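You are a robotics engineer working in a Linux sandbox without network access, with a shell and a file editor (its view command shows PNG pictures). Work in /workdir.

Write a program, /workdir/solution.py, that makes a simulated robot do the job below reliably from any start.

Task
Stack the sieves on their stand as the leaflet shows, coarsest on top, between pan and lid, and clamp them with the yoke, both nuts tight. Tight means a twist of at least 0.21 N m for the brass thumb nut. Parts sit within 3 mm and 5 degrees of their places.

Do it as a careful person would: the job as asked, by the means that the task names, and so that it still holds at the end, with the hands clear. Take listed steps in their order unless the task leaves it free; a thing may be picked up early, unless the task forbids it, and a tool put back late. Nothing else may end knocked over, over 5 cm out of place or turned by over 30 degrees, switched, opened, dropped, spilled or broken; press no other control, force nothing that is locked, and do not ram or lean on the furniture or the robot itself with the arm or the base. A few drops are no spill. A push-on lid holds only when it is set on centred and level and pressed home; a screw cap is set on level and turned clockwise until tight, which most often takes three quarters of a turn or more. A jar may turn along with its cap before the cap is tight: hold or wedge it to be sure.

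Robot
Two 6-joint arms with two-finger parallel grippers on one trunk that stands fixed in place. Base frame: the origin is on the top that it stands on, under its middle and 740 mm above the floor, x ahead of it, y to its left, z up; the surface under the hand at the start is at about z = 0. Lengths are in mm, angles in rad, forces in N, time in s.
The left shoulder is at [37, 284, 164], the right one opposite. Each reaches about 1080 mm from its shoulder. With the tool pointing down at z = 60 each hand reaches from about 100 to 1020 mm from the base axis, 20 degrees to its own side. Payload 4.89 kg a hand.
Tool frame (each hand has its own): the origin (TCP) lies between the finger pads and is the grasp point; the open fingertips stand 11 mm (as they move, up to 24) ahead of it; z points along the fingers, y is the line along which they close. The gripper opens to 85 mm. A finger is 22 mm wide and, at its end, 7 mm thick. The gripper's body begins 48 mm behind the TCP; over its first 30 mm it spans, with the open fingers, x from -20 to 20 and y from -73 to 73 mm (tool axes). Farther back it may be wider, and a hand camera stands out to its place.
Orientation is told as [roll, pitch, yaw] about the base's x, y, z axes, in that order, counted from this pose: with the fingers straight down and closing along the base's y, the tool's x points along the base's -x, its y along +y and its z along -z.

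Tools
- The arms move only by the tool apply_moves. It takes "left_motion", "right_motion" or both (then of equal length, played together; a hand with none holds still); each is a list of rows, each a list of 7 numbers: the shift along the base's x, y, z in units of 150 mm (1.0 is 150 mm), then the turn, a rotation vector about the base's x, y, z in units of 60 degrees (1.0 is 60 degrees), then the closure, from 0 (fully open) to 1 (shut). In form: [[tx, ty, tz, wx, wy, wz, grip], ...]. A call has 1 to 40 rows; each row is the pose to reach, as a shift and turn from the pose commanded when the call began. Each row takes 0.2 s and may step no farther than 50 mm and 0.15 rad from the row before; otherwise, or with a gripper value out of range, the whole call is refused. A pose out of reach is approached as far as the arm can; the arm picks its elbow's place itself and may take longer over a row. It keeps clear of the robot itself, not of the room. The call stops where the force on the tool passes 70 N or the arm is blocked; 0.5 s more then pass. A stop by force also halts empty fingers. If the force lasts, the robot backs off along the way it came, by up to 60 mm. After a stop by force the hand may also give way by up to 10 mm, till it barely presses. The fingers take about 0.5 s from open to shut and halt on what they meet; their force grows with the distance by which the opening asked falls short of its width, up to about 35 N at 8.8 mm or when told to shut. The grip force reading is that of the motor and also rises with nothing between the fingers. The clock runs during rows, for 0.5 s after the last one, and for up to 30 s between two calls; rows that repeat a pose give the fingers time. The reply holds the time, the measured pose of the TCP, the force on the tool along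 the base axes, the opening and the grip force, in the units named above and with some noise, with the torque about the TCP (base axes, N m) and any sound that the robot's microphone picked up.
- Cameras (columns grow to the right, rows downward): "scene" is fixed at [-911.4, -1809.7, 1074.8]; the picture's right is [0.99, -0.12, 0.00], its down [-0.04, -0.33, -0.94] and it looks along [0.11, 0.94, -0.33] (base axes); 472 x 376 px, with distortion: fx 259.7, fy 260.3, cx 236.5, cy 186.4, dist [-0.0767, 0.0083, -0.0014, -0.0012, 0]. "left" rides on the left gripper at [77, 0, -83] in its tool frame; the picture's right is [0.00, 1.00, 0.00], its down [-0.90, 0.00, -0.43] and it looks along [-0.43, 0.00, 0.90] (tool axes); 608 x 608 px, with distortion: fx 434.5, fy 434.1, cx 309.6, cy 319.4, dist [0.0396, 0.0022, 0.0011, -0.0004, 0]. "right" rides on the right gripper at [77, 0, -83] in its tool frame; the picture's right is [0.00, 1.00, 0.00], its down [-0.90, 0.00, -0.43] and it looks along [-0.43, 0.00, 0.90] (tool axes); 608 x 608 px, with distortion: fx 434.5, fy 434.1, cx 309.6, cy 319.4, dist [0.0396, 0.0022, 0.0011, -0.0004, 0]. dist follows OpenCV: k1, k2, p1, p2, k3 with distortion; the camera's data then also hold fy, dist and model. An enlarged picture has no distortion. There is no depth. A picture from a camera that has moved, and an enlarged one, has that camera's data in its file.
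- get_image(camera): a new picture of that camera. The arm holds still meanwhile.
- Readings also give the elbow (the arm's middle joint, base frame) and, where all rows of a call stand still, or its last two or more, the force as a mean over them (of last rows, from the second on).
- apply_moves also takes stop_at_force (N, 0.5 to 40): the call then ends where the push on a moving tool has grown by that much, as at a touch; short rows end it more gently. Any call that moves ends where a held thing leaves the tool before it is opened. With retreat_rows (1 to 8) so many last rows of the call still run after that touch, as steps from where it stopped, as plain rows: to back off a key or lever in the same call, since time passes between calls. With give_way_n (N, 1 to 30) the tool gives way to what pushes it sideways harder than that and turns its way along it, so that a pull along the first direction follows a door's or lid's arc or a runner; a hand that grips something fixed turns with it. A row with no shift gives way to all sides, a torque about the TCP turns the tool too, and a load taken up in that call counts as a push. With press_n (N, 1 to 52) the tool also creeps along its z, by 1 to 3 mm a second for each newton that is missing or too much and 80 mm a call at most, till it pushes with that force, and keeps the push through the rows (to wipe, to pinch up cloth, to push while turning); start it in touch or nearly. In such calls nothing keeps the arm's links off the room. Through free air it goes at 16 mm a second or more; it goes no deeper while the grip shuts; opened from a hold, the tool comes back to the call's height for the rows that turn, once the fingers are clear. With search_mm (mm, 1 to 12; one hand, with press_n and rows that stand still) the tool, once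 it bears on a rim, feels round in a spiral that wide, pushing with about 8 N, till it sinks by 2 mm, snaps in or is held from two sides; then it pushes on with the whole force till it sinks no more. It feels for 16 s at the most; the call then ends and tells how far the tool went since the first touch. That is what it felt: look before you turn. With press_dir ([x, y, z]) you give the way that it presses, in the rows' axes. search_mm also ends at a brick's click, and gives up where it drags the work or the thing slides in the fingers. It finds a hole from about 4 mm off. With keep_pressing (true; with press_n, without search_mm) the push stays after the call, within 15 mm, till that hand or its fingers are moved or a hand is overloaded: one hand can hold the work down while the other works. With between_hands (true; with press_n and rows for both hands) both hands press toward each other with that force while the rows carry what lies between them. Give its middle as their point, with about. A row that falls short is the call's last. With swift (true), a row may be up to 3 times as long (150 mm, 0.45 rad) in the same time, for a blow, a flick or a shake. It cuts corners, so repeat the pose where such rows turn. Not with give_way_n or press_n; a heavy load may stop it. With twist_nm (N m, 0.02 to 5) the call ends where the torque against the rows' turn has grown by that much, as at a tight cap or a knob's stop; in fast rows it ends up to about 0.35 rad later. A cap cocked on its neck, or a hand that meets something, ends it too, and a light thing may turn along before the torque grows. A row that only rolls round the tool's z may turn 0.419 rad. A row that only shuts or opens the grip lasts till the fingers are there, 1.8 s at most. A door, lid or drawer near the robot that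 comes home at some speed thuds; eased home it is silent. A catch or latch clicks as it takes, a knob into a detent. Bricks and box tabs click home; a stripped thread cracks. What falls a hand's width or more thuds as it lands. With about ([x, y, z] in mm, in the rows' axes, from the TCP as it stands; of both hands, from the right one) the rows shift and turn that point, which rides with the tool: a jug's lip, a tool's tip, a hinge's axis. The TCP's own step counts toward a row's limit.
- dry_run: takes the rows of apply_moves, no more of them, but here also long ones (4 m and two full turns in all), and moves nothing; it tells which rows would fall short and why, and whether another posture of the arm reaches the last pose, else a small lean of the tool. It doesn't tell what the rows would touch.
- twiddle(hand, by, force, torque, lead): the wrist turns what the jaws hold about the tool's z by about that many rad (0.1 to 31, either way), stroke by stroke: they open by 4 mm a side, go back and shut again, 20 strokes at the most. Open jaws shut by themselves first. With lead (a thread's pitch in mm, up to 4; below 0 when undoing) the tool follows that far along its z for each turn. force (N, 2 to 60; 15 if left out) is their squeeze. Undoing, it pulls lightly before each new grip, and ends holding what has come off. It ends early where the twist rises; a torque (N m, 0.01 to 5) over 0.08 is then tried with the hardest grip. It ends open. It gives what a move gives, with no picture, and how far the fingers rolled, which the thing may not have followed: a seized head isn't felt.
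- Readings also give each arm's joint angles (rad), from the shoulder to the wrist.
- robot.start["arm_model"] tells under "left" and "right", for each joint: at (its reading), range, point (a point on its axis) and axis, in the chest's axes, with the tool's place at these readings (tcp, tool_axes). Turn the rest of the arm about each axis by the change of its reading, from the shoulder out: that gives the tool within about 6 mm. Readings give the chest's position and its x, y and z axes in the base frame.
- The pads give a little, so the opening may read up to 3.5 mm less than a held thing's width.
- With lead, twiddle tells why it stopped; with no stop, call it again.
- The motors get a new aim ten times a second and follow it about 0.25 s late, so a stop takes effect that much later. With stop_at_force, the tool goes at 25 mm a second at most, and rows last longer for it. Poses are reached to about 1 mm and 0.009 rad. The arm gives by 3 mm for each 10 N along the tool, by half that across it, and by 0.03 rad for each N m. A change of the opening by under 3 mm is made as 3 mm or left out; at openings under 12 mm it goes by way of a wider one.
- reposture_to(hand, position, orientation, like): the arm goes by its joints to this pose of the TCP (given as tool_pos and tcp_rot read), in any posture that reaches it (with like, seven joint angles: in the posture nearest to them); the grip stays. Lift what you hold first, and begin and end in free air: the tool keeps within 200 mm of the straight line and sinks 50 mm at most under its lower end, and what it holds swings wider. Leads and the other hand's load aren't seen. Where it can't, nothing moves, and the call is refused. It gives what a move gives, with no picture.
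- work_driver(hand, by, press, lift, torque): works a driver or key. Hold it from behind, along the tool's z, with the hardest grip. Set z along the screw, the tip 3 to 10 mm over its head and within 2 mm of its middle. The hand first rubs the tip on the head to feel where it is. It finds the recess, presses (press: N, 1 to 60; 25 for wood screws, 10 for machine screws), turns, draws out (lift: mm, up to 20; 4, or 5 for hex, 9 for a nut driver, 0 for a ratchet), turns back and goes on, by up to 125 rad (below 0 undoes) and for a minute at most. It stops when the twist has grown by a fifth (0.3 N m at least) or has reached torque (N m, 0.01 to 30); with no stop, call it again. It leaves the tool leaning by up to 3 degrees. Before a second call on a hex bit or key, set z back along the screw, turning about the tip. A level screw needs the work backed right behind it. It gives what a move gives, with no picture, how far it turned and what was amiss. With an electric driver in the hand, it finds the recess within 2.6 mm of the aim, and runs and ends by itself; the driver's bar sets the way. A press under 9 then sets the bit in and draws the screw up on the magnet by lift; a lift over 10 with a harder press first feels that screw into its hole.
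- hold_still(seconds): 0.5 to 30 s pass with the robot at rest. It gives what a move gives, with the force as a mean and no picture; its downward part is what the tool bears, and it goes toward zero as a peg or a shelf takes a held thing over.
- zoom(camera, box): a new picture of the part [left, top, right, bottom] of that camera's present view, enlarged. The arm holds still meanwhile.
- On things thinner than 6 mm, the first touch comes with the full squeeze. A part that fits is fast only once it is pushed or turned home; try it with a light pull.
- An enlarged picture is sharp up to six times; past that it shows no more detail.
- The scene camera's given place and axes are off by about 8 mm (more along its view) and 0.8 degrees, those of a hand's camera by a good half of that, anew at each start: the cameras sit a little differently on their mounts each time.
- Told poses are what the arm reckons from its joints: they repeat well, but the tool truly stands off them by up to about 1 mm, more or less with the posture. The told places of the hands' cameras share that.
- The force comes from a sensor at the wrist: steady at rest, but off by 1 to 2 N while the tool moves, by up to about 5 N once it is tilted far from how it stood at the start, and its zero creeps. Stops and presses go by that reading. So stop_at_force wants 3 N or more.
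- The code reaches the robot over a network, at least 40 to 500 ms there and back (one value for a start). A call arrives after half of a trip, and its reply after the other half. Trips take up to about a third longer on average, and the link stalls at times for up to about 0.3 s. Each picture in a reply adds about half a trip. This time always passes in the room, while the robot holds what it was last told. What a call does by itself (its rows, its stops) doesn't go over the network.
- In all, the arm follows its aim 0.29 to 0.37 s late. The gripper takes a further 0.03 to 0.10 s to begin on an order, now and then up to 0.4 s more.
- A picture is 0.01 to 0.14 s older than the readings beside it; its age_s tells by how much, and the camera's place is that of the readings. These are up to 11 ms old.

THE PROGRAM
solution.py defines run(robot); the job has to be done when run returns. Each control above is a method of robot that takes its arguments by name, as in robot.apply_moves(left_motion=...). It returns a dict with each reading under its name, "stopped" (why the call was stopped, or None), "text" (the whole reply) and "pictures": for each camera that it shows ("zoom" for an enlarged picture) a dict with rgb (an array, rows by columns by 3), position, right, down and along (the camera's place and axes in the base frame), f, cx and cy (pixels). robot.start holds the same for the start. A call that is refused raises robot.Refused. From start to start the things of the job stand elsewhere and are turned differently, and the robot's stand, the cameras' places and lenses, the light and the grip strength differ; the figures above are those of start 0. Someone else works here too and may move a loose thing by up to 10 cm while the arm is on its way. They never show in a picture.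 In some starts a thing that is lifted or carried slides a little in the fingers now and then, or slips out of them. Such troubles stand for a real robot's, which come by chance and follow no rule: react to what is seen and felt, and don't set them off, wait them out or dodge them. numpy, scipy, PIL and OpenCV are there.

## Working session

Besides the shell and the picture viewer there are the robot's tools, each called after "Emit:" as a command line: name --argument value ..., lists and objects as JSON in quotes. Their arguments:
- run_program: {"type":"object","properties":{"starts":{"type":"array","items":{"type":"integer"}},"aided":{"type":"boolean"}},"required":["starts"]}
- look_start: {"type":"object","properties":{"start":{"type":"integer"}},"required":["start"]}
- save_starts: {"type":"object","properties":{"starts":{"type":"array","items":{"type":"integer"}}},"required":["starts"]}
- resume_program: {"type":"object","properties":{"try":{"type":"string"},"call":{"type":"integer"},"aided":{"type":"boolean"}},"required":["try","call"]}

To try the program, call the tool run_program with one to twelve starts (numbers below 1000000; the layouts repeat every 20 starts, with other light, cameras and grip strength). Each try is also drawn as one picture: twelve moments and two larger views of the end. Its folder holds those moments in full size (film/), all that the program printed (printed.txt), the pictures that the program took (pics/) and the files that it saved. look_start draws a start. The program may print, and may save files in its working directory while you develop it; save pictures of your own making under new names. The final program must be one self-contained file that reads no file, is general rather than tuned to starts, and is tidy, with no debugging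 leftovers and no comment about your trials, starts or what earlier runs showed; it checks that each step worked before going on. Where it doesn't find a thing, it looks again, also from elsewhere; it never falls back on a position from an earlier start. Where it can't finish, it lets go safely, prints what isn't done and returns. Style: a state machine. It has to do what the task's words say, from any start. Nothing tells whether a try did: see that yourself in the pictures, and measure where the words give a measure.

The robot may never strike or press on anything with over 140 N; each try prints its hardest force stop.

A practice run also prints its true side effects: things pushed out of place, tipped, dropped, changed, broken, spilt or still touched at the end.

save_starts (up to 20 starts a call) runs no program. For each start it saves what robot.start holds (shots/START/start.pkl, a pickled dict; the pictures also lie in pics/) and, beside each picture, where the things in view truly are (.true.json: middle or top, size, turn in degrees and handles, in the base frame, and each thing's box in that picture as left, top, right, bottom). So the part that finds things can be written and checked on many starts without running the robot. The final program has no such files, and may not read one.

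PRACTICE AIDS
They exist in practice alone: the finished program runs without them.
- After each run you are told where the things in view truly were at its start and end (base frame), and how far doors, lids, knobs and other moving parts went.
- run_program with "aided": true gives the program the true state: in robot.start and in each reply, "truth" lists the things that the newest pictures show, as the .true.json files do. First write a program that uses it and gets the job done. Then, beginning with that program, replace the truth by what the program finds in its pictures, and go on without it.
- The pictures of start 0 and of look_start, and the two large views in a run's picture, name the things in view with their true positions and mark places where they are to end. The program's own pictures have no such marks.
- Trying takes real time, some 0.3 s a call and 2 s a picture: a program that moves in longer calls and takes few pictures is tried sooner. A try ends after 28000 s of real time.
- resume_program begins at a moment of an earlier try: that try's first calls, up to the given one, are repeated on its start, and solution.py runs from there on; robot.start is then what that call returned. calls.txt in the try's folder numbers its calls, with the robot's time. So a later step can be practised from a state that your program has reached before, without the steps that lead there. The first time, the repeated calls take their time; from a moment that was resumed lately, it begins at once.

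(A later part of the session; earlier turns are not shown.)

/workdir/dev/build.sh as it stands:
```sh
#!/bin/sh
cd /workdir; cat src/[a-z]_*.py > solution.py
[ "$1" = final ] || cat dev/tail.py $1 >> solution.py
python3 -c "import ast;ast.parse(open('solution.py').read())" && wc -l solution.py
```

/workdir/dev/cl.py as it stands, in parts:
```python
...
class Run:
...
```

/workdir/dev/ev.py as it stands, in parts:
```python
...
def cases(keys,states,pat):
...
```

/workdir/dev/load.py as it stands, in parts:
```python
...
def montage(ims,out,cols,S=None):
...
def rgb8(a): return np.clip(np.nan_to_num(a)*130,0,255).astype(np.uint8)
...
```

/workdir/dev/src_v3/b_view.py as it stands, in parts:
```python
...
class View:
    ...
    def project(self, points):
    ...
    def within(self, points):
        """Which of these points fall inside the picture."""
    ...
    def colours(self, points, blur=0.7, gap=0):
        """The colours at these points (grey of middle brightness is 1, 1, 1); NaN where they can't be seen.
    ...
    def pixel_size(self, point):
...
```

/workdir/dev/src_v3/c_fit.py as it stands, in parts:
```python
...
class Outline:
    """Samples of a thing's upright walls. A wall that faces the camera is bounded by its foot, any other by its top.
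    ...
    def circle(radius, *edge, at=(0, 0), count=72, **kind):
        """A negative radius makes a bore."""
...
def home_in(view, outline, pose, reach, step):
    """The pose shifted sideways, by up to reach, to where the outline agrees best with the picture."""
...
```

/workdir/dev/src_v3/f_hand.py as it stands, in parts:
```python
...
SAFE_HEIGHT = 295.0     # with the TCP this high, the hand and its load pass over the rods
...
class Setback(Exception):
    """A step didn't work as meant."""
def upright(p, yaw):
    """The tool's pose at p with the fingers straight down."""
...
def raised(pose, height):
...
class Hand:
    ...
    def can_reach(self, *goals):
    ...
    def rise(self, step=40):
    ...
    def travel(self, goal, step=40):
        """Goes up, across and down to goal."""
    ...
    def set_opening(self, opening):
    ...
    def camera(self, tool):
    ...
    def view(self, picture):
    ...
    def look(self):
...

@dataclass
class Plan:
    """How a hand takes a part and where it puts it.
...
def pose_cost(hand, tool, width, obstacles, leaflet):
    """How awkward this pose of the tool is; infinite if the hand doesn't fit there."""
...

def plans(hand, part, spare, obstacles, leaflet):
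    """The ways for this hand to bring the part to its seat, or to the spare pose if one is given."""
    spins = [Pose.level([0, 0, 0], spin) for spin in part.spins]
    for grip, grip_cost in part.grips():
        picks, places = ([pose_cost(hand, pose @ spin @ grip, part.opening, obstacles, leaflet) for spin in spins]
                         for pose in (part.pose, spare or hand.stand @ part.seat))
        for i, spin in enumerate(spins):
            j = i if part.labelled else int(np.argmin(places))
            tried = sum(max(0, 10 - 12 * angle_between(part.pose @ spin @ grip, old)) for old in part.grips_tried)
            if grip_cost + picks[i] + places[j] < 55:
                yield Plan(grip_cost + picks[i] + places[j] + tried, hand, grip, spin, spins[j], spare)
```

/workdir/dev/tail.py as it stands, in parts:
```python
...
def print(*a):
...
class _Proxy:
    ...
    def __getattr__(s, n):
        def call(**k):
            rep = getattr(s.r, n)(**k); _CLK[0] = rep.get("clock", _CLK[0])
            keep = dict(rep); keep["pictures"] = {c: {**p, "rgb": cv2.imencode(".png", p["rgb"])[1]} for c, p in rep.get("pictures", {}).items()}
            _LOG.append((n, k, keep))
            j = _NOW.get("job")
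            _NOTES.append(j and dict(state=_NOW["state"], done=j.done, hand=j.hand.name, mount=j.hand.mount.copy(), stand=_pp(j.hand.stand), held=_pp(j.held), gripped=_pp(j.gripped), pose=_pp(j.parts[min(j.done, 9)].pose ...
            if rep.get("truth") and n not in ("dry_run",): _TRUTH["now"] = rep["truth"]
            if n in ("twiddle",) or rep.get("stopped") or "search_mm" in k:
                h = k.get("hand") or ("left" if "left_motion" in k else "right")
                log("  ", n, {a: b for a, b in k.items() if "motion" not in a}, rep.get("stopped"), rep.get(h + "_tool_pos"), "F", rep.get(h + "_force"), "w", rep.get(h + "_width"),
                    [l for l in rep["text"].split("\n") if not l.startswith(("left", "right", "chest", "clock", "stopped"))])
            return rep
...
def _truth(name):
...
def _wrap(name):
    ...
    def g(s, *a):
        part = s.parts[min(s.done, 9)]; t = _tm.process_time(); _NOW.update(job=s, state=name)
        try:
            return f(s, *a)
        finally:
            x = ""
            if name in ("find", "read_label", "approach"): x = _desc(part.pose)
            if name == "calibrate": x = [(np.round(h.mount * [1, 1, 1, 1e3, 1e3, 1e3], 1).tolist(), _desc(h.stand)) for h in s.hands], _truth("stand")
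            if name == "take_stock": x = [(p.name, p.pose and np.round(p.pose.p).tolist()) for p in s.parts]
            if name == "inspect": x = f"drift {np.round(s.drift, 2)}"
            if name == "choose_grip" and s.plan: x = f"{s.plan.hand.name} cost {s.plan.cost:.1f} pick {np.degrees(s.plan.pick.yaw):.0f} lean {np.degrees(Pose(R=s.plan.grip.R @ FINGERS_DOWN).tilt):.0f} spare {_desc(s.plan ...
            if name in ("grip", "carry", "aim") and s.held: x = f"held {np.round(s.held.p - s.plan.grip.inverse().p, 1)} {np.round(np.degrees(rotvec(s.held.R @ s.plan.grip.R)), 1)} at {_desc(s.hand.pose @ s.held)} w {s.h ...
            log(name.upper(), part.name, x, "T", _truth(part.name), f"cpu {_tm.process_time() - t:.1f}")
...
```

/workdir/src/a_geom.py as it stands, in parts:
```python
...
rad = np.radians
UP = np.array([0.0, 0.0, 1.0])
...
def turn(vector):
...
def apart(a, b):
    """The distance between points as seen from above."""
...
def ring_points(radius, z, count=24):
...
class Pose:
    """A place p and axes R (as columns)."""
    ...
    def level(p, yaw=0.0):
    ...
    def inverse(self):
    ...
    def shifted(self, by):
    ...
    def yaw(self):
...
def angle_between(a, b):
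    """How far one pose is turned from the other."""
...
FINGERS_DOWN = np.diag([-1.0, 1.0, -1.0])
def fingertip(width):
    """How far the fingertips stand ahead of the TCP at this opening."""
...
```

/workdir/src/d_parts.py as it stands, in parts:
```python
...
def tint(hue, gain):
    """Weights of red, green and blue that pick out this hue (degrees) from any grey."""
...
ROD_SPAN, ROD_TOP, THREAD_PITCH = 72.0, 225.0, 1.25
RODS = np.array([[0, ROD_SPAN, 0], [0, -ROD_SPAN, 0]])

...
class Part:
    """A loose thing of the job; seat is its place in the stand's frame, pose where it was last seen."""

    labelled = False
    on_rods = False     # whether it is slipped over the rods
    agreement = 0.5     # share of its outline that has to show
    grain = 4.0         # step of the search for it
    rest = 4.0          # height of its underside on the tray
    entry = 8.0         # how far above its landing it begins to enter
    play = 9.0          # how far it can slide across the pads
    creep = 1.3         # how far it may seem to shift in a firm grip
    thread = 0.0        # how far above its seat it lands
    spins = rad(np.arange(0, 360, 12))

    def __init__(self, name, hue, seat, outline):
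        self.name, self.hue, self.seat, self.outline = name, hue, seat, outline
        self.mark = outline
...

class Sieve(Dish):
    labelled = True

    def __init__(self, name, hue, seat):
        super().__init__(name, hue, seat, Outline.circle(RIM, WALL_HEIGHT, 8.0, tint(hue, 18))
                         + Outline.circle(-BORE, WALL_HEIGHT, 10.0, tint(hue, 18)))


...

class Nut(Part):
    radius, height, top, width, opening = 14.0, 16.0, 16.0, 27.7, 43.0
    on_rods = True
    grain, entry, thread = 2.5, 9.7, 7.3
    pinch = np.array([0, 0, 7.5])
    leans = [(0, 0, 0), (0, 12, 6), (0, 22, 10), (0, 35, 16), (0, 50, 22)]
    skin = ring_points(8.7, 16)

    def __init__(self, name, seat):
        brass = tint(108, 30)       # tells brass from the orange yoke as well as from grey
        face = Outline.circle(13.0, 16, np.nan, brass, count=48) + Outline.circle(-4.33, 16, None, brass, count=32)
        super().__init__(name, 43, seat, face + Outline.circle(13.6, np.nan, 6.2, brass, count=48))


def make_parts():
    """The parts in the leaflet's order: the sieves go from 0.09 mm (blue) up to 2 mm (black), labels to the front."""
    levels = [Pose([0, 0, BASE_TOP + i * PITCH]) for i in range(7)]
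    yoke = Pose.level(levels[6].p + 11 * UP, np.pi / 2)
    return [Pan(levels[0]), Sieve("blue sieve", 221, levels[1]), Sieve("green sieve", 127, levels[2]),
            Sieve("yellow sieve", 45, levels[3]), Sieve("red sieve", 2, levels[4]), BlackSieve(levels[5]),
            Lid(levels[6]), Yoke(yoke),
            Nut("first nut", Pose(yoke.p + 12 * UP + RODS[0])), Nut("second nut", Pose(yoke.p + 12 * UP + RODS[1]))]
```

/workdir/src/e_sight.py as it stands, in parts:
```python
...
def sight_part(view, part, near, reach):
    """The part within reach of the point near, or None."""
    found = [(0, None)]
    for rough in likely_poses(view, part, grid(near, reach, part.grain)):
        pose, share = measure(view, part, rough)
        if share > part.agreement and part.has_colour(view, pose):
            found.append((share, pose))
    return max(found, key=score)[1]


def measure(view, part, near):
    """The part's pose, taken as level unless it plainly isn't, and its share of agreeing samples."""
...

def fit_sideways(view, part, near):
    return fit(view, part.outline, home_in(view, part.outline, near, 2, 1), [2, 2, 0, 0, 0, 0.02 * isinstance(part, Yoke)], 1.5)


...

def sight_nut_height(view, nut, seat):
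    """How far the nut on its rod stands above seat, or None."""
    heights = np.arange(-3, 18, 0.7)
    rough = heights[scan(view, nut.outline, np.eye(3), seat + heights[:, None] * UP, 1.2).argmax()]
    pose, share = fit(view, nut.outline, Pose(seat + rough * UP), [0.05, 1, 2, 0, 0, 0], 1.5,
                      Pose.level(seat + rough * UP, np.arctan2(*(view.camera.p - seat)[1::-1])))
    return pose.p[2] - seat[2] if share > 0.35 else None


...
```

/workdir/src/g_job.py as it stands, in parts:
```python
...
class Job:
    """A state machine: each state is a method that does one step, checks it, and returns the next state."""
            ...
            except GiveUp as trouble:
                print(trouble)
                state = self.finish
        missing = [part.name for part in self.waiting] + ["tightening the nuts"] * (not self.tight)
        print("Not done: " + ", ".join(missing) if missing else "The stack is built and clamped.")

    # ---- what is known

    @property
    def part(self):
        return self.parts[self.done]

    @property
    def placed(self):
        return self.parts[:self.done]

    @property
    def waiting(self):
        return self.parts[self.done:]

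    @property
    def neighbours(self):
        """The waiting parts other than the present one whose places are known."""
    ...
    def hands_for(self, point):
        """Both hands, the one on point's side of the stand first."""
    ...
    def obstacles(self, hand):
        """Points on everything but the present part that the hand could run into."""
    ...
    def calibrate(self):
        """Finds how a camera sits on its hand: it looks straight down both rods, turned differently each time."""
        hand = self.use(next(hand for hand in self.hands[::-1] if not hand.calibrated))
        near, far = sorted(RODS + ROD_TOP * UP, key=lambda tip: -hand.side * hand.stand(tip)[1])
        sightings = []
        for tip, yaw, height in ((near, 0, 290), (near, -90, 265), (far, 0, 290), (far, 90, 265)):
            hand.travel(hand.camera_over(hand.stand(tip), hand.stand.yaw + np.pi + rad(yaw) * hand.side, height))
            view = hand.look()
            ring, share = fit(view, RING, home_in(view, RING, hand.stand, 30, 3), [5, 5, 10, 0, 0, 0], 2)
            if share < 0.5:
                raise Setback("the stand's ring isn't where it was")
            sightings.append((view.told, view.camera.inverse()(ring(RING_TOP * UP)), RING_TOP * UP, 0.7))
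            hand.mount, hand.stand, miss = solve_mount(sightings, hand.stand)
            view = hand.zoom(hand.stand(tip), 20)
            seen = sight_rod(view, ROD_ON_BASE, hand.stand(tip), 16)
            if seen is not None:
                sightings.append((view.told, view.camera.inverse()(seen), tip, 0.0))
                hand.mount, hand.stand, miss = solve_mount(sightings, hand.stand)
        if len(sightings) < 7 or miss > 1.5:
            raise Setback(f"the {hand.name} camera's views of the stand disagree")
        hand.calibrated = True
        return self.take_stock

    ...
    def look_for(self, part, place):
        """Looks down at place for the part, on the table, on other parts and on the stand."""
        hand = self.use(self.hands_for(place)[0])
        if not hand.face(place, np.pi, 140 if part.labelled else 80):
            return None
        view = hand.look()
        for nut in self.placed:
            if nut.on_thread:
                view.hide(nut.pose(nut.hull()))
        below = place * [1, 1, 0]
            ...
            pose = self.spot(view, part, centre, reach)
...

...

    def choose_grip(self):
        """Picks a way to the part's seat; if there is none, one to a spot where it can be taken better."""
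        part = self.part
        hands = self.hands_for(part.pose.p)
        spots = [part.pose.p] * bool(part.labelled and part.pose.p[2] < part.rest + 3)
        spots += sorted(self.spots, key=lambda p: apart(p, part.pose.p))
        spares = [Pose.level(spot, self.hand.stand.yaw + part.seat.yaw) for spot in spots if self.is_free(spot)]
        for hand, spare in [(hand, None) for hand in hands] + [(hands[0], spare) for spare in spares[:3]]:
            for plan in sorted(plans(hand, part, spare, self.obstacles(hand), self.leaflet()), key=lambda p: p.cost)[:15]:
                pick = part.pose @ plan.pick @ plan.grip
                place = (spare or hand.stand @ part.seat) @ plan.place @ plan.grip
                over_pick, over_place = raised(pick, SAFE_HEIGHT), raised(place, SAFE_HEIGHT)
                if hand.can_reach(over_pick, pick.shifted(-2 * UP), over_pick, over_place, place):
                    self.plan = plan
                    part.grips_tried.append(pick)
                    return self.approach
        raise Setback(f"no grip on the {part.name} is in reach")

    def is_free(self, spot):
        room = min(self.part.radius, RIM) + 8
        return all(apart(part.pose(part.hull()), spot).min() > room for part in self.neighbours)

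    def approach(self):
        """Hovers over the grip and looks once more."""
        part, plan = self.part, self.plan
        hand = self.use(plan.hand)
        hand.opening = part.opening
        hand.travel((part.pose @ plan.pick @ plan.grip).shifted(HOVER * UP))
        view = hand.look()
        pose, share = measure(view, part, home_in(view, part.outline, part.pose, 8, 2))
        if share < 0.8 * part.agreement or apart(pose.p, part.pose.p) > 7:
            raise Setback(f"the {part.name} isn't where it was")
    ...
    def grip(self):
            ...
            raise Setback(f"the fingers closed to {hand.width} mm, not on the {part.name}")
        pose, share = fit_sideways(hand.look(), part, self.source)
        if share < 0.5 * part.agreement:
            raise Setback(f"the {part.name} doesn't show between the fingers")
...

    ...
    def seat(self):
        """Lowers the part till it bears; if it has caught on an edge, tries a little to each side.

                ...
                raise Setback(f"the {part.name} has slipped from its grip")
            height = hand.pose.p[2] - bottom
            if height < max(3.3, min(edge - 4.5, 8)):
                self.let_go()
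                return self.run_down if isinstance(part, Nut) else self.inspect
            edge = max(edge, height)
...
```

```bash
cd /workdir && export OMP_NUM_THREADS=1 && python3 - <<'E'
s=open('src/d_parts.py').read()
old=s[s.index("class Nut(Part):"):s.index("def make_parts")]
new='''class Nut(Part):
    """A knurled head on a narrow collar. Once dropped, it may lean on both, lie on its side or stand on its head."""

    radius, height, top, width, opening = 14.0, 16.0, 16.0, 27.7, 43.0
    on_rods = True
    grain, entry, thread = 2.5, 9.7, 7.3
    pinch = np.array([0, 0, 7.5])
    leans = [(0, 0, 0), (0, 12, 6), (0, 22, 10), (0, 35, 16), (0, 50, 22)]
    skin = ring_points(8.7, 16)
    head = np.vstack([ring_points(13.7, 6), ring_points(13.7, 16)])
    collar = np.vstack([ring_points(7.3, 0), ring_points(7.3, 6)])
    middle = 11 * UP    # of the head

    def __init__(self, name, seat):
        brass = tint(108, 30)       # tells brass from the orange yoke as well as from grey
        face = Outline.circle(13.0, 16, np.nan, brass, count=48) + Outline.circle(-4.33, 16, None, brass, count=32)
        super().__init__(name, 43, seat, face + Outline.circle(13.6, np.nan, 6.2, brass, count=48))

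    def hull(self):
        return np.vstack([self.head, self.collar])

    def lying(self, point, yaw, tilt):
        """The nut at rest with its head over this point of the floor, tipped by tilt toward yaw."""
        R = turn(yaw * UP) @ turn([0, tilt, 0])
        return Pose(point - R @ self.middle * [1, 1, 0] - (self.hull() @ R[2]).min() * UP, R)


'''
s=s.replace(old,new); open('src/d_parts.py','w').write(s)
s=open('src/e_sight.py').read()
new='''def brass_patch(view, point):
    """The mask of the brass patch that lies nearest to point in the picture, with its holes filled."""
    image = cv2.GaussianBlur(view.image, (0, 0), 1.0)
    across = image @ np.exp(1j * rad([0, 120, 240])) / 1.5 / image.mean(2)
    brass = (np.abs(across) > 0.1) & (np.abs(np.angle(across) - rad(43)) < rad(13))
    contours = cv2.findContours(np.uint8(brass) & view.clear, cv2.RETR_EXTERNAL, cv2.CHAIN_APPROX_NONE)[0]
    contours = [contour for contour in contours if cv2.contourArea(contour) * view.pixel_size(point) ** 2 > 150]
    nearest = sorted(contours, key=lambda contour: -cv2.pointPolygonTest(contour, view.project(point).tolist(), True))[:1]
    return cv2.drawContours(np.zeros_like(view.clear), nearest, -1, 1, cv2.FILLED)


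def centroid(mask):
    moments = cv2.moments(mask)
    return np.array([moments["m10"], moments["m01"]]) / max(moments["m00"], 1)


def match_nut(view, nut, patch, pose):
    """Shifts the nut onto the patch; returns how well its silhouette and its dark bore agree there, and its pose."""
    for _ in range(2):
        shape = np.zeros_like(patch)
        for piece in (nut.head, nut.collar):
            cv2.fillConvexPoly(shape, cv2.convexHull(np.round(view.project(pose(piece))).astype(np.int32)), 1)
        slopes = view.project(pose.p + np.eye(3)[:2]) - view.project(pose.p)
        pose = pose.shifted([*np.linalg.solve(slopes.T, centroid(patch) - centroid(shape)), 0])
    end = nut.height * (pose.inverse()(view.camera.p)[2] > 0)
    bore, face = (np.nan_to_num(view.colours(pose(ring_points(r, end))) @ tint(nut.hue, 1)).mean() for r in (3.4, 5.3))
    return (shape & patch).sum() / (shape | patch).sum() + 0.15 * (1 - bore / max(face, bore, 1e-3)), pose


def sight_lie(view, nut, near):
    """The nut near this point of the floor, whichever way up it lies; or None."""
    patch = brass_patch(view, near + nut.middle)
    if not patch.any():
        return None
    lies = [(0, 0), (0, np.pi)] + [(yaw, tilt) for tilt in rad([43, 90]) for yaw in rad(np.arange(0, 360, 7.5))]
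    agreement, pose = max((match_nut(view, nut, patch, nut.lying(near, *lie)) for lie in lies), key=score)
    return pose if agreement > 0.75 else None


def sight_nut_height('''
s=s.replace("def sight_nut_height(",new,1); open('src/e_sight.py','w').write(s)
E
cat > dev/t36.py <<'E'
exec(open('/workdir/dev/ev.py').read().split("if __name__")[0])
# nut attitudes: scores per class
import time
rng=np.random.default_rng(0); ims=[]; V=os.environ.get('V')
for R,i,n,part,tp,t in cases(['nut'],sys.argv[1].split(','),sys.argv[2:]):
    if R.calls[i][0]!='zoom' and n['state']=='find': continue
    v=R.nview(i); c=np.array(t['centre'],float); near=np.r_[c[:2]+rng.uniform(-3,3,2),4 if c[2]<22 else t['foot_top_z'][0]]
    if not v.within(c+np.array([[x,y,0] for x in(-16,16) for y in(-16,16)])).all(): continue
    patch=brass_patch(v,near+part.middle); sc={}
    if not patch.any(): print(R.name,i,'no patch'); continue
    for tilt in (0,43,90,180):
        sc[tilt]=max(((*match_nut(v,part,patch,part.lying(near,y,rad(tilt))),y) for y in rad(np.arange(0,360,7.5) if 0<tilt<180 else [0])),key=score)
    b=max(sc,key=lambda k:sc[k][0]); ray=v.camera.p-c; s=sorted(x[0] for x in sc.values())
    wrong=abs(b-t['tilt'])>20
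    if V or wrong or s[-1]-s[-2]<.04 or s[-1]<.85:
        print(R.name,i,n['state'],'tilt',t['tilt'],'obl %.0f'%np.degrees(np.arctan2(np.hypot(*ray[:2]),ray[2])),{k:round(float(x[0]),2) for k,x in sc.items()},np.round(sc[b][1](8*UP)-c,1),'WRONG'*wrong)
        im=rgb8(v.image); im[cv2.Canny(patch*255,10,10)>0]=(255,0,0)
        for u in v.project(sc[b][1](part.hull())): cv2.circle(im,tuple(np.round(u).astype(int).tolist()),1,(0,0,255),-1)
        ims.append(im)
if ims: montage(ims[:15],'pics/m.png',5,380)
E
time python3 dev/t36.py find,approach 016 017
```

```text
016_start109 498 find tilt 180 obl 4 {0: 1.1, 43: 0.96, 90: 0.65, 180: 1.11} [-1.   0.7  4. ] 
real	0m51.227s
user	0m46.278s
sys	0m4.969s
```

```bash
cd /workdir && export OMP_NUM_THREADS=1 && V=1 python3 dev/t36.py find,approach 016_start109 017_start11 | awk 'NR%3==0' | cut -c1-150
```

```text
016_start109 433 find tilt 0 obl 12 {0: 1.1, 43: 0.99, 90: 0.72, 180: 1.04} [-2.   0.2  0. ] 
016_start109 450 find tilt 180 obl 27 {0: 0.97, 43: 0.97, 90: 0.85, 180: 1.06} [-2.9  2.   4. ] 
016_start109 459 find tilt 180 obl 38 {0: 0.95, 43: 0.95, 90: 0.95, 180: 1.08} [-4.2  2.5  4. ] 
016_start109 462 find tilt 180 obl 38 {0: 0.95, 43: 0.95, 90: 0.95, 180: 1.07} [-4.3  2.4  4. ] 
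016_start109 468 find tilt 180 obl 21 {0: 0.99, 43: 0.97, 90: 0.8, 180: 1.09} [-2.6  0.7  4. ] 
016_start109 477 find tilt 180 obl 35 {0: 0.96, 43: 0.96, 90: 0.93, 180: 1.08} [-2.8  1.1  4. ] 
016_start109 502 find tilt 180 obl 12 {0: 1.06, 43: 0.97, 90: 0.73, 180: 1.1} [-1.7  0.9  4. ] 
017_start110 417 approach tilt 0 obl 27 {0: 1.1, 43: 0.99, 90: 0.86, 180: 0.94} [1.  0.5 0. ] 
017_start111 470 find tilt 0 obl 12 {0: 1.12, 43: 0.99, 90: 0.72, 180: 1.05} [ 0.3 -1.4  0. ] 
017_start111 511 approach tilt 0 obl 27 {0: 1.09, 43: 0.99, 90: 0.87, 180: 0.94} [ 0.5 -1.8  0. ] 
017_start112 388 find tilt 0 obl 12 {0: 1.12, 43: 0.99, 90: 0.73, 180: 1.05} [-0.9  0.1  0. ] 
017_start113 459 approach tilt 0 obl 29 {0: 1.09, 43: 0.98, 90: 0.88, 180: 0.93} [0.5 0.7 0. ] 
017_start114 338 find tilt 0 obl 12 {0: 1.12, 43: 0.99, 90: 0.72, 180: 1.06} [-0.7 -0.8  0. ] 
017_start114 374 approach tilt 0 obl 27 {0: 1.09, 43: 0.98, 90: 0.86, 180: 0.94} [-0.7 -0.9  0. ] 
017_start115 378 find tilt 0 obl 12 {0: 1.12, 43: 0.99, 90: 0.72, 180: 1.05} [1.2 0.4 0. ] 
017_start116 324 approach tilt 0 obl 27 {0: 1.09, 43: 0.99, 90: 0.87, 180: 0.95} [ 0.6 -0.3  0. ] 
017_start117 326 find tilt 0 obl 13 {0: 1.12, 43: 0.99, 90: 0.73, 180: 1.05} [1.3 0.7 0. ] 
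017_start117 365 approach tilt 0 obl 28 {0: 1.1, 43: 0.98, 90: 0.88, 180: 0.95} [0.4 0.5 0. ] 
```

```bash
cd /workdir && export OMP_NUM_THREADS=1 && python3 - <<'E'
s=open('src/e_sight.py').read()
old=s[s.index("def match_nut("):s.index("def sight_nut_height(")]
new='''def match_nut(view, nut, patch, pose):
    """Brings the nut's silhouette onto the patch; returns how well it and the dark bore agree there, and the pose."""
    for _ in range(3):
        shape = np.zeros_like(patch)
        for piece in (nut.head, nut.collar):
            cv2.fillConvexPoly(shape, cv2.convexHull(np.round(view.project(pose(piece))).astype(np.int32)), 1)
        slopes = view.project(pose.p + np.eye(3)[:2]) - view.project(pose.p)
        across = np.linalg.solve(slopes.T, centroid(patch) - centroid(shape))
        away = (pose(nut.middle) - view.camera.p) * np.clip(np.sqrt(shape.sum() / patch.sum()) - 1, -0.03, 0.03)
        pose = pose.shifted(away + [*across, 0])
    end = nut.height * (pose.inverse()(view.camera.p)[2] > 0)
    bore, face = (np.nan_to_num(view.colours(pose(ring_points(r, end))) @ tint(nut.hue, 1)).mean() for r in (3.4, 5.3))
    return (shape & patch).sum() / (shape | patch).sum() + 0.15 * (1 - bore / max(face, bore, 1e-3)), pose


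def sight_lie(view, nut, near):
    """The nut near this point of the floor, whichever way up it lies; or None."""
    patch = brass_patch(view, near + nut.middle)
    if not patch.any():
        return None
    lies = [(0, 0), (0, np.pi)] + [(yaw, tilt) for tilt in rad([43, 90]) for yaw in rad(np.arange(0, 360, 7.5))]
    agreement, pose = max((match_nut(view, nut, patch, nut.lying(near, *lie)) for lie in lies), key=score)
    return pose if agreement > 0.9 else None


'''
s=s.replace(old,new); open('src/e_sight.py','w').write(s)
E
V=1 python3 dev/t36.py find,approach 016 017 > /tmp/o.txt; grep -c WRONG /tmp/o.txt; python3 - <<'E'
import re,numpy as np
for st in ('find','approach'):
    L=[l for l in open('/tmp/o.txt') if st in l]; z=np.array([float(l.split('[')[-1].split(']')[0].split()[2]) for l in L]); print(st,len(z),z.mean().round(1),z.std().round(1),z.min(),z.max())
E
grep 016_start109 /tmp/o.txt | awk 'NR%2==0' | cut -c1-130
```

```text
1
find 55 0.9 0.6 -1.4 2.2
approach 38 0.6 0.8 -3.4 1.5
016_start109 396 approach tilt 0 obl 28 {0: 1.09, 43: 0.99, 90: 0.89, 180: 1.0} [-1.9 -1.7  1.4] 
016_start109 437 approach tilt 0 obl 28 {0: 1.1, 43: 0.99, 90: 0.89, 180: 1.01} [-2.4 -0.6  0.7] 
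016_start109 450 find tilt 180 obl 27 {0: 1.0, 43: 0.98, 90: 0.87, 180: 1.07} [-1.8  1.2  1.4] 
016_start109 455 find tilt 180 obl 27 {0: 1.0, 43: 0.98, 90: 0.87, 180: 1.07} [-1.6  1.   1.5] 
016_start109 460 find tilt 180 obl 38 {0: 0.98, 43: 0.98, 90: 0.95, 180: 1.08} [-1.7  1.2  0.4] 
016_start109 462 find tilt 180 obl 38 {0: 0.98, 43: 0.98, 90: 0.95, 180: 1.09} [-2.   1.4  0.8] 
016_start109 467 find tilt 180 obl 21 {0: 1.02, 43: 0.99, 90: 0.82, 180: 1.09} [-1.6  0.8  1.3] 
016_start109 472 find tilt 180 obl 19 {0: 1.02, 43: 1.0, 90: 0.81, 180: 1.09} [-1.2  1.2  2. ] 
016_start109 477 find tilt 180 obl 35 {0: 0.98, 43: 0.98, 90: 0.93, 180: 1.08} [-1.3  1.2  1.9] 
016_start109 498 find tilt 180 obl 4 {0: 1.12, 43: 0.99, 90: 0.68, 180: 1.12} [-1.   0.6 -1.4] WRONG
016_start109 506 approach tilt 180 obl 28 {0: 1.01, 43: 0.98, 90: 0.88, 180: 1.08} [-1.5  0.4  1.2] 
```

```bash
cd /workdir && export OMP_NUM_THREADS=1 && python3 - <<'E'
s=open('src/d_parts.py').read()
s=s.replace('''    def hull(self):
        return np.vstack([ring_points(self.radius, z, 32) for z in np.linspace(0, self.height, 4)])
''','''    @property
    def tipped(self):
        return self.pose.tilt > TIPPED

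    def hull(self):
        return np.vstack([ring_points(self.radius, z, 32) for z in np.linspace(0, self.height, 4)])
''')
s=s.replace("RODS = np.array(","TIPPED = rad(40)        # a part that is tilted more than this has to be turned over first\nRODS = np.array(")
s=s.replace('''    def lying(self, point, yaw, tilt):''','''    def tipped_grip(self, tilt, lean, yaw):
        """The tool's pose in the frame of the nut that lies tilted so, with the fingers well clear of the floor."""
        lie = self.lying(np.zeros(3), 0, tilt)
        R = turn(yaw * UP) @ FINGERS_DOWN @ turn([0, lean, 0])
        drop = min(lie(self.middle)[2] - 1.5, 6.5)      # from the head's middle down to the fingers' lower corner
        pinch = [(drop - 3.5 * np.cos(lean)) / np.sin(lean) - 11, 0, -3.5] if lean else [0, 0, -drop]
        return lie.inverse() @ Pose(lie(self.middle) - R @ (pinch + fingertip(self.width) * UP), R)

    def lying(self, point, yaw, tilt):''')
open('src/d_parts.py','w').write(s)

s=open('src/e_sight.py').read()
s=s.replace('''    """The part within reach of the point near, or None."""
    found = [(0, None)]
''','''    """The part within reach of the point near, or None."""
    lie = isinstance(part, Nut) and sight_lie(view, part, near)
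    if lie and lie.tilt > TIPPED:
        return lie
    found = [(0, None)]
''')
s=s.replace('''def fit_sideways(''','''def sight_again(view, part):
    """The part from close by, where it was last seen; or None."""
    if part.tipped:
        patch = brass_patch(view, part.pose(part.middle))
        share, pose = match_nut(view, part, patch, part.pose) if patch.any() else (0, None)
    else:
        pose, share = measure(view, part, home_in(view, part.outline, part.pose, 8, 2))
    return pose if share > 0.8 * (1 if part.tipped else part.agreement) and apart(pose.p, part.pose.p) < 7 else None


def fit_sideways(''')
open('src/e_sight.py','w').write(s)

s=open('src/f_hand.py').read()
s+='''

def turning_plans(hand, nut, spot, obstacles, leaflet):
    """The ways for this hand to set a tipped nut down on spot, rocked toward upright.

    Where the hand has no room to lean, the nut is only moved, so that it lies better for the next go.
    """
    def cost(pose, grip):
        return pose_cost(hand, pose @ grip, nut.opening, obstacles, leaflet)

    def leaning(tilt):
        return nut.tipped_grip(tilt, LEAN_TO_TAKE * min(tilt / ROCK, 1), 0)

    tilt = nut.pose.tilt
    spins = [Pose.level([0, 0, 0], spin) for spin in (nut.spins if tilt > rad(170) else [0])]
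    ways = [(leaning(tilt), max(tilt - ROCK, 0), 0)] + [(nut.tipped_grip(tilt, 0, yaw), tilt, 40) for yaw in (0, np.pi)]
    for grip, after, detour in ways:
        spares = [nut.lying(spot, yaw, after) for yaw in nut.spins]
        places = [cost(spare, grip) + (cost(spare, leaning(rad(90))) if after > TIPPED else 0) for spare in spares]
        for spin in spins:
            total = detour + cost(nut.pose @ spin, grip) + min(places)
            if total < 110:
                yield Plan(total + repeats(nut, nut.pose @ spin @ grip), hand, grip, spin, Pose(), spares[np.argmin(places)])
'''
s=s.replace('''            tried = sum(max(0, 10 - 12 * angle_between(part.pose @ spin @ grip, old)) for old in part.grips_tried)
            if grip_cost + picks[i] + places[j] < 55:
                yield Plan(grip_cost + picks[i] + places[j] + tried, hand, grip, spin, spins[j], spare)
''','''            total = grip_cost + picks[i] + places[j]
            if total < 55:
                yield Plan(total + repeats(part, part.pose @ spin @ grip), hand, grip, spin, spins[j], spare)
''')
s=s.replace('''def plans(hand''','''def repeats(part, tool):
    """The cost of trying a grip that is like earlier ones."""
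    return sum(max(0, 10 - 12 * angle_between(tool, old)) for old in part.grips_tried)


def plans(hand''')
s=s.replace('''@dataclass
class Plan:''','''LEAN_TO_TAKE = rad(50)  # the hand can lean this far over a table with its camera up,
ROCK = rad(83)          # and rock this far from there till the camera is near the table


@dataclass
class Plan:''')
open('src/f_hand.py','w').write(s)

s=open('src/g_job.py').read()
old=s[s.index("    def choose_grip(self):"):s.index("    def is_free(self")]
new='''    def choose_grip(self):
        """Picks the best way to the part's seat that is in reach; failing that, one to a spot on a tray."""
        part = self.part
        for choice in self.choices():
            for plan in sorted(choice, key=lambda plan: plan.cost)[:15]:
                pick = part.pose @ plan.pick @ plan.grip
                place = (plan.spare or plan.hand.stand @ part.seat) @ plan.place @ plan.grip
                over_pick, over_place = raised(pick, SAFE_HEIGHT), raised(place, SAFE_HEIGHT)
                if plan.hand.can_reach(over_pick, pick.shifted(-2 * UP), over_pick, over_place, place):
                    self.plan = plan
                    part.grips_tried.append(pick)
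                    return self.approach
        raise Setback(f"no grip on the {part.name} is in reach")

    def choices(self):
        """Sets of plans for the part, the preferred ones first."""
        part, leaflet = self.part, self.leaflet()
        hands = self.hands_for(part.pose.p)
        spots = [part.pose.p] * bool(part.labelled and part.pose.p[2] < part.rest + 3)
        spots = list(filter(self.is_free, spots + sorted(self.spots, key=lambda p: apart(p, part.pose.p))))[:3]
        if part.tipped:
            for hand in hands:
                yield [plan for spot in spots for plan in turning_plans(hand, part, spot, self.obstacles(hand), leaflet)]
            return
        for hand in hands:
            yield plans(hand, part, None, self.obstacles(hand), leaflet)
        for spot in spots:
            spare = Pose.level(spot, self.hand.stand.yaw + part.seat.yaw)
            yield plans(hands[0], part, spare, self.obstacles(hands[0]), leaflet)

'''
s=s.replace(old,new)
s=s.replace('''        view = hand.look()
        pose, share = measure(view, part, home_in(view, part.outline, part.pose, 8, 2))
        if share < 0.8 * part.agreement or apart(pose.p, part.pose.p) > 7:
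            raise''','''        pose = sight_again(hand.look(), part)
        if not pose:
            raise''')
s=s.replace("        pose, share = fit_sideways(hand.look(), part, self.source)\n","        pose, share = (self.source, 1) if part.tipped else fit_sideways(hand.look(), part, self.source)\n")
s=s.replace("140 if part.labelled else 80","part.look_from")
s=s.replace('''            height = hand.pose.p[2] - bottom
''','''            height = hand.pose.p[2] - bottom
            if part.thread and height < -5:
                raise Setback(f"the {part.name} doesn't catch on its thread")
''')
open('src/g_job.py','w').write(s)
s=open('src/d_parts.py').read()
s=s.replace("    grain = 4.0         # step of the search for it\n","    grain = 4.0         # step of the search for it\n    look_from = 80.0    # how far to its side the camera is put\n")
s=s.replace("class Sieve(Dish):\n    labelled = True\n","class Sieve(Dish):\n    labelled, look_from = True, 140.0\n")
s=s.replace("    labelled = True\n    agreement, creep","    labelled, look_from = True, 140.0\n    agreement, creep")
s=s.replace("    on_rods = True\n    grain, entry, thread","    on_rods, look_from = True, 150.0\n    grain, entry, thread")
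open('src/d_parts.py','w').write(s)
E
cat > dev/x_drop.py <<'E'

def _EXPERIMENT(robot):
    """drop a nut again and again, and let the job right it"""
    job = Job(robot); rng = np.random.default_rng(int(robot.start["right_tool_pos"][0]*10))
    state = job.survey
    while state != job.next_part: state = state()
    job.parts = job.parts[8:] * 5; job.parts = job.parts[:2]
    drops = 0; n = 0
    while drops < 7 and n < 260:
        n += 1
        try:
            if state == job.carry:
                h = job.hand; drops += 1
                z = rng.choice([60, 150, 220, 280]); here = h.pose
                spot = job.spots[-1] * [0, 0, 0] + [rng.uniform(300, 440), job.hand.stand.p[1] + rng.uniform(-370, -220), z]
                h.travel(Pose(spot, here.R @ turn([rng.uniform(-.15, .15), rng.uniform(0, .3), 0])))
                job.part.pose = Pose(spot * [1, 1, 0] + 4 * UP); job.held = None
                h.set_opening(85); robot.hold_still(seconds=2.0); h.rise(); h.look()
                print("DROP", drops, z, np.round(spot), "tries", job.part.tries, _truth("nut"))
                job.part.tries = 0; job.part.grips_tried = []
                state = job.next_part
            else: state = state()
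        except (Setback, robot.Refused) as t:
            print(state.__name__, t); state = job.recover
        except GiveUp as t:
            print(t); break
E
sed -i 's/pose=_pp(j.parts\[min(j.done, 9)\].pose)/pose=_pp(j.parts[min(j.done, len(j.parts)-1)].pose)/; s/done=j.done, hand/done=j.done+10-len(j.parts), hand/; s/part = s.parts\[min(s.done, 9)\]/part = s.parts[min(s.done, len(s.parts)-1)]/' dev/tail.py; sh dev/build.sh dev/x_drop.py
```

```text
1634 solution.py
```

```bash
cd /workdir && python3 - <<'E'
s=open('dev/x_drop.py').read()
s=s.replace("    job.parts = job.parts[8:] * 5; job.parts = job.parts[:2]\n","")
s=s.replace("if state == job.carry:","if state == job.carry and job.done == 8:").replace("n < 260","n < 400")
open('dev/x_drop.py','w').write(s)
E
sh dev/build.sh dev/x_drop.py
```

```text
1633 solution.py
```

Emit:
run_program --starts '[106,107]' --aided true

```text
start 106: the program ran to its end; ended at 533 s after 441 calls; force stops 0; side effects: sv nut1 was dropped, not set down; sv nut0 was dropped, not set down; picture: runs/018_start106/film.png
truly, at the start (base frame, mm): sieve stand middle [319.0, -25.0, 112.0], turned -92.0 degrees; receiver pan middle [328.0, -246.0, 22.0], turned -93.0 degrees; blue sieve middle [437.0, 303.0, 22.0], turned -120.0 degrees; green sieve middle [462.0, -252.0, 22.0], turned -106.0 degrees; yellow sieve middle [297.0, 167.0, 22.0], turned -86.0 degrees; red sieve middle [437.0, 167.0, 22.0], turned -69.0 degrees; black sieve middle [297.0, 303.0, 22.0], turned -52.0 degrees; sieve lid middle [463.0, -398.0, 23.0], turned 162.0 degrees; clamp yoke middle [232.0, -310.0, 17.0], turned -93.0 degrees; sieve clamp tray middle [363.0, -315.0, 6.0], turned -93.0 degrees; sieve stack leaflet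 middle [645.0, -44.0, 133.0], turned -89.0 degrees; sieve tray middle [365.0, 235.0, 5.0], turned -90.0 degrees
truly, at the end (base frame, mm): sieve stand middle [319.0, -25.0, 112.0], turned -92.0 degrees; receiver pan middle [319.0, -24.0, 41.0], turned -47.0 degrees; blue sieve middle [319.0, -24.0, 68.0], turned -93.0 degrees; green sieve middle [318.0, -24.0, 95.0], turned -92.0 degrees; yellow sieve middle [318.0, -24.0, 122.0], turned -92.0 degrees; red sieve middle [318.0, -23.0, 149.0], turned -90.0 degrees; black sieve middle [318.0, -23.0, 176.0], turned -93.0 degrees; sieve lid middle [318.0, -23.0, 204.0], turned -140.0 degrees; clamp yoke middle [318.0, -24.0, 202.0], turned -92.0 degrees; brass thumb nut middle [374.0, -282.0, 12.0], turned -34.0 degrees; sieve clamp tray middle [363.0, -315.0, 6.0], turned -93.0 degrees; sieve stack leaflet middle [645.0, -44.0, 133.0], turned -89.0 degrees
truly, parts that move: card tray right inner wall turns from 90 (shut) to 0 (open) degrees: 0 at the start, 0 to 0 on the way, 0 at the end
390s DROP 1 220 [ 334. -386.  220.] tries 1 [([335.0, -380.0, 12.0], 83.0, 0), ([322.0, -432.0, 12.0], -127.0, 0)]
416s DROP 2 150 [ 435. -367.  150.] tries 1 [([430.0, -367.0, 12.0], 84.0, 0), ([322.0, -432.0, 12.0], -127.0, 0)]
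438s DROP 3 220 [ 396. -317.  220.] tries 1 [([394.0, -313.0, 12.0], 84.0, 0), ([322.0, -432.0, 12.0], -127.0, 0)]
463s DROP 4 60 [ 329. -265.   60.] tries 1 [([328.0, -269.0, 12.0], 84.0, 0), ([322.0, -432.0, 12.0], -127.0, 0)]
485s DROP 5 220 [ 388. -317.  220.] tries 1 [([154.0, -287.0, 8.0], -150.0, 0), ([322.0, -432.0, 12.0], -127.0, 0)]
510s DROP 6 280 [ 402. -290.  280.] tries 1 [([403.0, -288.0, 12.0], -129.0, 0)]
533s DROP 7 280 [ 373. -269.  280.] tries 1 [([374.0, -282.0, 12.0], -34.0, 0)]

start 107: the program ran to its end; ended at 689 s after 507 calls; force stops 0; side effects: sv nut0 was dropped, not set down; picture: runs/018_start107/film.png
truly, at the start (base frame, mm): sieve stand middle [309.0, 13.0, 112.0], turned -92.0 degrees; receiver pan middle [326.0, -192.0, 22.0], turned -88.0 degrees; blue sieve middle [437.0, 353.0, 22.0], turned -120.0 degrees; green sieve middle [460.0, -186.0, 22.0], turned -101.0 degrees; yellow sieve middle [297.0, 217.0, 22.0], turned -86.0 degrees; red sieve middle [437.0, 217.0, 22.0], turned -69.0 degrees; black sieve middle [297.0, 353.0, 22.0], turned -52.0 degrees; sieve lid middle [465.0, -322.0, 23.0], turned -88.0 degrees; clamp yoke middle [236.0, -263.0, 17.0], turned -88.0 degrees; sieve stack leaflet middle [659.0, -28.0, 133.0], turned -92.0 degrees; sieve clamp tray middle [367.0, -258.0, 6.0], turned -88.0 degrees; sieve tray middle [365.0, 285.0, 5.0], turned -90.0 degrees
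truly, at the end (base frame, mm): sieve stand middle [309.0, 13.0, 112.0], turned -92.0 degrees; receiver pan middle [308.0, 13.0, 41.0], turned -41.0 degrees; blue sieve middle [309.0, 13.0, 68.0], turned -91.0 degrees; green sieve middle [309.0, 13.0, 95.0], turned -92.0 degrees; yellow sieve middle [310.0, 13.0, 122.0], turned -91.0 degrees; red sieve middle [310.0, 13.0, 149.0], turned -90.0 degrees; black sieve middle [310.0, 14.0, 176.0], turned -90.0 degrees; sieve lid middle [310.0, 14.0, 204.0], turned -42.0 degrees; clamp yoke middle [309.0, 13.0, 202.0], turned -92.0 degrees; brass thumb nut middle [321.0, -253.0, 12.0], turned -178.0 degrees; brass thumb nut middle [333.0, -362.0, 12.0], turned 92.0 degrees; sieve clamp tray middle [367.0, -258.0, 6.0], turned -88.0 degrees; sieve stack leaflet middle [659.0, -28.0, 133.0], turned -92.0 degrees; sieve tray middle [365.0, 285.0, 5.0], turned -90.0 degrees
truly, parts that move: card tray right inner wall turns from 90 (shut) to 0 (open) degrees: 0 at the start, 0 to 0 on the way, 0 at the end
434s DROP 1 220 [ 415. -305.  220.] tries 1 [([386.0, -341.0, 12.0], -128.0, 180), ([333.0, -362.0, 12.0], 92.0, 0)]
548s DROP 2 60 [ 340. -238.   60.] tries 3 [([339.0, -236.0, 12.0], -92.0, 0), ([333.0, -362.0, 12.0], 92.0, 0)]
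579s DROP 3 220 [ 304. -347.  220.] tries 1 [([298.0, -337.0, 12.0], -33.0, 0), ([333.0, -362.0, 12.0], 92.0, 0)]
606s DROP 4 60 [ 311. -303.   60.] tries 1 [([312.0, -300.0, 12.0], -39.0, 0), ([333.0, -362.0, 12.0], 92.0, 0)]
638s DROP 5 60 [ 419. -246.   60.] tries 1 [([420.0, -249.0, 12.0], -32.0, 0), ([333.0, -362.0, 12.0], 92.0, 0)]
665s DROP 6 220 [ 385. -220.  220.] tries 1 [([387.0, -219.0, 12.0], 7.0, 0), ([333.0, -362.0, 12.0], 92.0, 0)]
689s DROP 7 280 [ 370. -256.  280.] tries 1 [([321.0, -253.0, 12.0], -178.0, 180), ([333.0, -362.0, 12.0], 92.0, 0)]
```

```bash
cd /workdir && awk '/DROP 1/,/DROP 2/' runs/018_start107/log.txt | sed 's/stopped in row.*got//' | grep -v sight_base | cut -c1-230;  awk '/DROP 5/,/DROP 6/' runs/018_start106/log.txt | cut -c1-200
```

```text
 433.8 #330 PRINT DROP 1 220 [ 415. -305.  220.] tries 1 [([386.0, -341.0, 12.0], -128.0, 180), ([333.0, -362.0, 12.0], 92.0, 0)]
 436.2 #334     .sight_part first nut near [ 385. -341.    4.] [ 385.7 -340.7   21.9] yaw 0.0 tilt 180.0
 439.4 #338     .sight_part first nut near [ 378. -342.   22.] [ 385.7 -340.9   21.1] yaw 0.0 tilt 180.0
 439.4 #338 FIND first nut [ 385.7 -340.9   21.1] yaw 0.0 tilt 180.0 T [([386.0, -341.0, 12.0], -128.0, 180), ([333.0, -362.0, 12.0], 92.0, 0)] cpu 2.4
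 439.4 #338 RECHECK first nut  T [([386.0, -341.0, 12.0], -128.0, 180), ([333.0, -362.0, 12.0], 92.0, 0)] cpu 0.0
 439.4 #339 CHOOSE_GRIP first nut right cost 9.5 pick -72 lean 130 spare [437.5 207.1  19. ] yaw 96.0 tilt 97.0 T [([386.0, -341.0, 12.0], -128.0, 180), ([333.0, -362.0, 12.0], 92.0, 0)] cpu 1.2
 448.6 #342 APPROACH first nut [ 385.5 -341.7   22.8] yaw 0.0 tilt 180.0 T [([386.0, -341.0, 12.0], -128.0, 180), ([333.0, -362.0, 12.0], 92.0, 0)] cpu 0.2
 453.8 #345 GRIP first nut held [ 0.2 -0.2  0.7] [-0.3  0.6  0.1] at [ 385.5 -341.7   22.8] yaw -63.4 tilt 180.0 w 28.1 T [([386.0, -341.0, 12.0], -128.0, 180), ([333.0, -362.0, 12.0], 92.0, 0)] cpu 0.0
 466.3 #350    apply_moves {'stop_at_force': 5} stopped in row 4 (right hand): the arm was blocked (forearm on something outside); the commanded pose is now the measured one [440.5, 200.4, 80.1] F [0.4, -1.5, -3.9] w 28.1 ['the ri
 467.5 #351 SET_ASIDE first nut  T [([429.0, 240.0, 18.0], -45.0, 90), ([333.0, -362.0, 12.0], 92.0, 0)] cpu 0.0
 476.6 #357     .sight_part first nut near [404. 227.  69.] None
 476.6 #358     .sight_part first nut near [427. 241.   4.] [418.4 235.6  22.4] yaw 45.0 tilt 90.0
 476.6 #358 FIND first nut [418.4 235.6  22.4] yaw 45.0 tilt 90.0 T [([427.0, 242.0, 17.0], -45.0, 90), ([333.0, -362.0, 12.0], 92.0, 0)] cpu 2.0
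 483.6 #364     .sight_part yoke near [308.  14. 196.] [308.7  13.7 195.2] yaw 88.3 tilt 0.0
 483.6 #364 RECHECK first nut  T [([427.0, 242.0, 17.0], -45.0, 90), ([333.0, -362.0, 12.0], 92.0, 0)] cpu 0.5
 483.6 #365 CHOOSE_GRIP first nut left cost 24.3 pick 0 lean 40 spare [435.2 218.5   4.3] yaw -24.0 tilt 7.0 T [([427.0, 242.0, 17.0], -45.0, 90), ([333.0, -362.0, 12.0], 92.0, 0)] cpu 0.7
 490.6 #368 APPROACH first nut [419.8 235.4  19.2] yaw 45.0 tilt 90.0 T [([427.0, 242.0, 17.0], -45.0, 90), ([333.0, -362.0, 12.0], 92.0, 0)] cpu 0.1
 496.1 #371 GRIP first nut held [ 0.2 -0.2 -0.7] [-0.2  0.4 -0.1] at [419.8 235.4  19.2] yaw 45.0 tilt 90.0 w 28.1 T [([426.0, 242.0, 17.0], -45.0, 90), ([333.0, -362.0, 12.0], 92.0, 0)] cpu 0.0
 511.6 #376    apply_moves {'stop_at_force': 5}  [422.5, 224.9, 29.7] F [1.1, -0.8, 1.8] w 28.1 ['hardest press of base, trunk or arm so far: 77 N', 'stops so far: 1']
 512.8 #377 SET_ASIDE first nut  T [([437.0, 218.0, 12.0], -114.0, 0), ([333.0, -362.0, 12.0], 92.0, 0)] cpu 0.0
 517.6 #382     .sight_part first nut near [436. 219.   5.] [435.5 219.    5.3] yaw 0.0 tilt 0.0
 517.6 #382 FIND first nut [435.5 219.    5.3] yaw 0.0 tilt 0.0 T [([437.0, 218.0, 12.0], -114.0, 0), ([333.0, -362.0, 12.0], 92.0, 0)] cpu 1.2
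 523.3 #388     .sight_part yoke near [308.  14. 196.] [308.8  13.6 195.2] yaw 88.3 tilt 0.0
 523.3 #388 RECHECK first nut  T [([437.0, 218.0, 12.0], -114.0, 0), ([333.0, -362.0, 12.0], 92.0, 0)] cpu 0.5
 523.3 #389 CHOOSE_GRIP first nut left cost 7.5 pick -24 lean 0 spare None T [([437.0, 218.0, 12.0], -114.0, 0), ([333.0, -362.0, 12.0], 92.0, 0)] cpu 0.6
 529.0 #392 APPROACH first nut [435.1 218.9   4.8] yaw 0.0 tilt 0.0 T [([437.0, 218.0, 12.0], -114.0, 0), ([333.0, -362.0, 12.0], 92.0, 0)] cpu 0.1
 533.6 #396 GRIP first nut held [-0.5 -0.1 -0.1] [ 0.   0.  -0.2] at [435.2 219.    4.8] yaw -24.0 tilt 0.0 w 28.1 T [([437.0, 218.0, 12.0], -113.0, 0), ([333.0, -362.0, 12.0], 92.0, 0)] cpu 0.1
 547.6 #403 PRINT DROP 2 60 [ 340. -238.   60.] tries 3 [([339.0, -236.0, 12.0], -92.0, 0), ([333.0, -362.0, 12.0], 92.0, 0)]
 484.8 #398 PRINT DROP 5 220 [ 388. -317.  220.] tries 1 [([154.0, -287.0, 8.0], -150.0, 0), ([322.0, -432.0, 12.0], -127.0, 0)]
 486.7 #402     .sight_part first nut near [ 335. -422.    4.] [ 322.3 -431.3    4. ] yaw 0.0 tilt 0.0
 490.4 #406     .sight_part first nut near [ 321. -432.    4.] [ 322.2 -431.6    4. ] yaw 0.0 tilt 0.0
 490.4 #406 FIND first nut [ 322.2 -431.6    4. ] yaw 0.0 tilt 0.0 T [([322.0, -432.0, 12.0], -127.0, 0)] cpu 2.8
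 490.4 #406 RECHECK first nut  T [([322.0, -432.0, 12.0], -127.0, 0)] cpu 0.0
 490.4 #407 CHOOSE_GRIP first nut right cost 7.3 pick 0 lean 0 spare None T [([322.0, -432.0, 12.0], -127.0, 0)] cpu 0.4
 495.4 #410 APPROACH first nut [ 321.3 -431.8    5.3] yaw 0.0 tilt 0.0 T [([322.0, -432.0, 12.0], -127.0, 0)] cpu 0.1
 500.4 #414 GRIP first nut held [ 0.8 -0.2 -0.5] [0.1 0.3 0.3] at [ 321.1 -431.9    5.3] yaw 0.0 tilt 0.0 w 28.1 T [([322.0, -432.0, 12.0], -127.0, 0)] cpu 0.1
 510.3 #421 PRINT DROP 6 280 [ 402. -290.  280.] tries 1 [([403.0, -288.0, 12.0], -129.0, 0)]
```

```bash
cd /workdir && export OMP_NUM_THREADS=1 && cat > dev/t37.py <<'E'
exec(open('/workdir/dev/cl.py').read())
R=Run('018_start107'); 
for h in ('right','left'):
    m=R.start['arm_model'][h]
    for k,v in m.items(): print(h,k,np.round(v,2).tolist())
for i in (341,344,348,349,367,370,375):
    r=R.calls[i][2]; h='right' if i<360 else 'left'
    print(i,R.calls[i][0],r.get(h+'_tool_pos'),r.get(h+'_tcp_rot'),r.get(h+'_joint angles'),r.get(h+'_elbow'))
print(R.calls[349][2]['text'][:1200])
E
python3 dev/t37.py
```

```text
right at [0.25, 0.09, 0.0, 1.62, 1.71, 1.57, 0.25]
right range [[-2.97, 2.97], [-1.66, 1.95], [0.0, 0.0], [0.03, 2.86], [-1.15, 4.76], [-2.97, 2.97], [-3.05, 3.05]]
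right point [[60.0, -420.0, 0.0], [25.9, -286.3, 0.0], [25.9, -286.3, 0.0], [96.4, -403.5, 423.2], [472.3, -307.6, 367.2], [440.9, -184.5, 367.2], [537.8, -159.8, 267.2]]
right axis [[0.0, 0.0, 1.0], [-0.25, 0.97, 0.0], [0.0, 0.0, 0.0], [-0.25, 0.97, 0.0], [0.25, -0.97, 0.0], [-0.97, -0.25, 0.0], [-0.0, 0.0, -1.0]]Traceback (most recent call last):
  File "/workdir/dev/t37.py", line 5, in <module>
    for k,v in m.items(): print(h,k,np.round(v,2).tolist())
                                    ~~~~~~~~^^^^^
    return _wrapfunc(a, 'round', decimals=decimals, out=out)
    return _wrapit(obj, method, *args, **kwds)
    result = getattr(arr, method)(*args, **kwds)
numpy._core._exceptions._UFuncOutputCastingError: Cannot cast ufunc 'multiply' output from dtype('float64') to dtype('bool') with casting rule 'same_kind'
```

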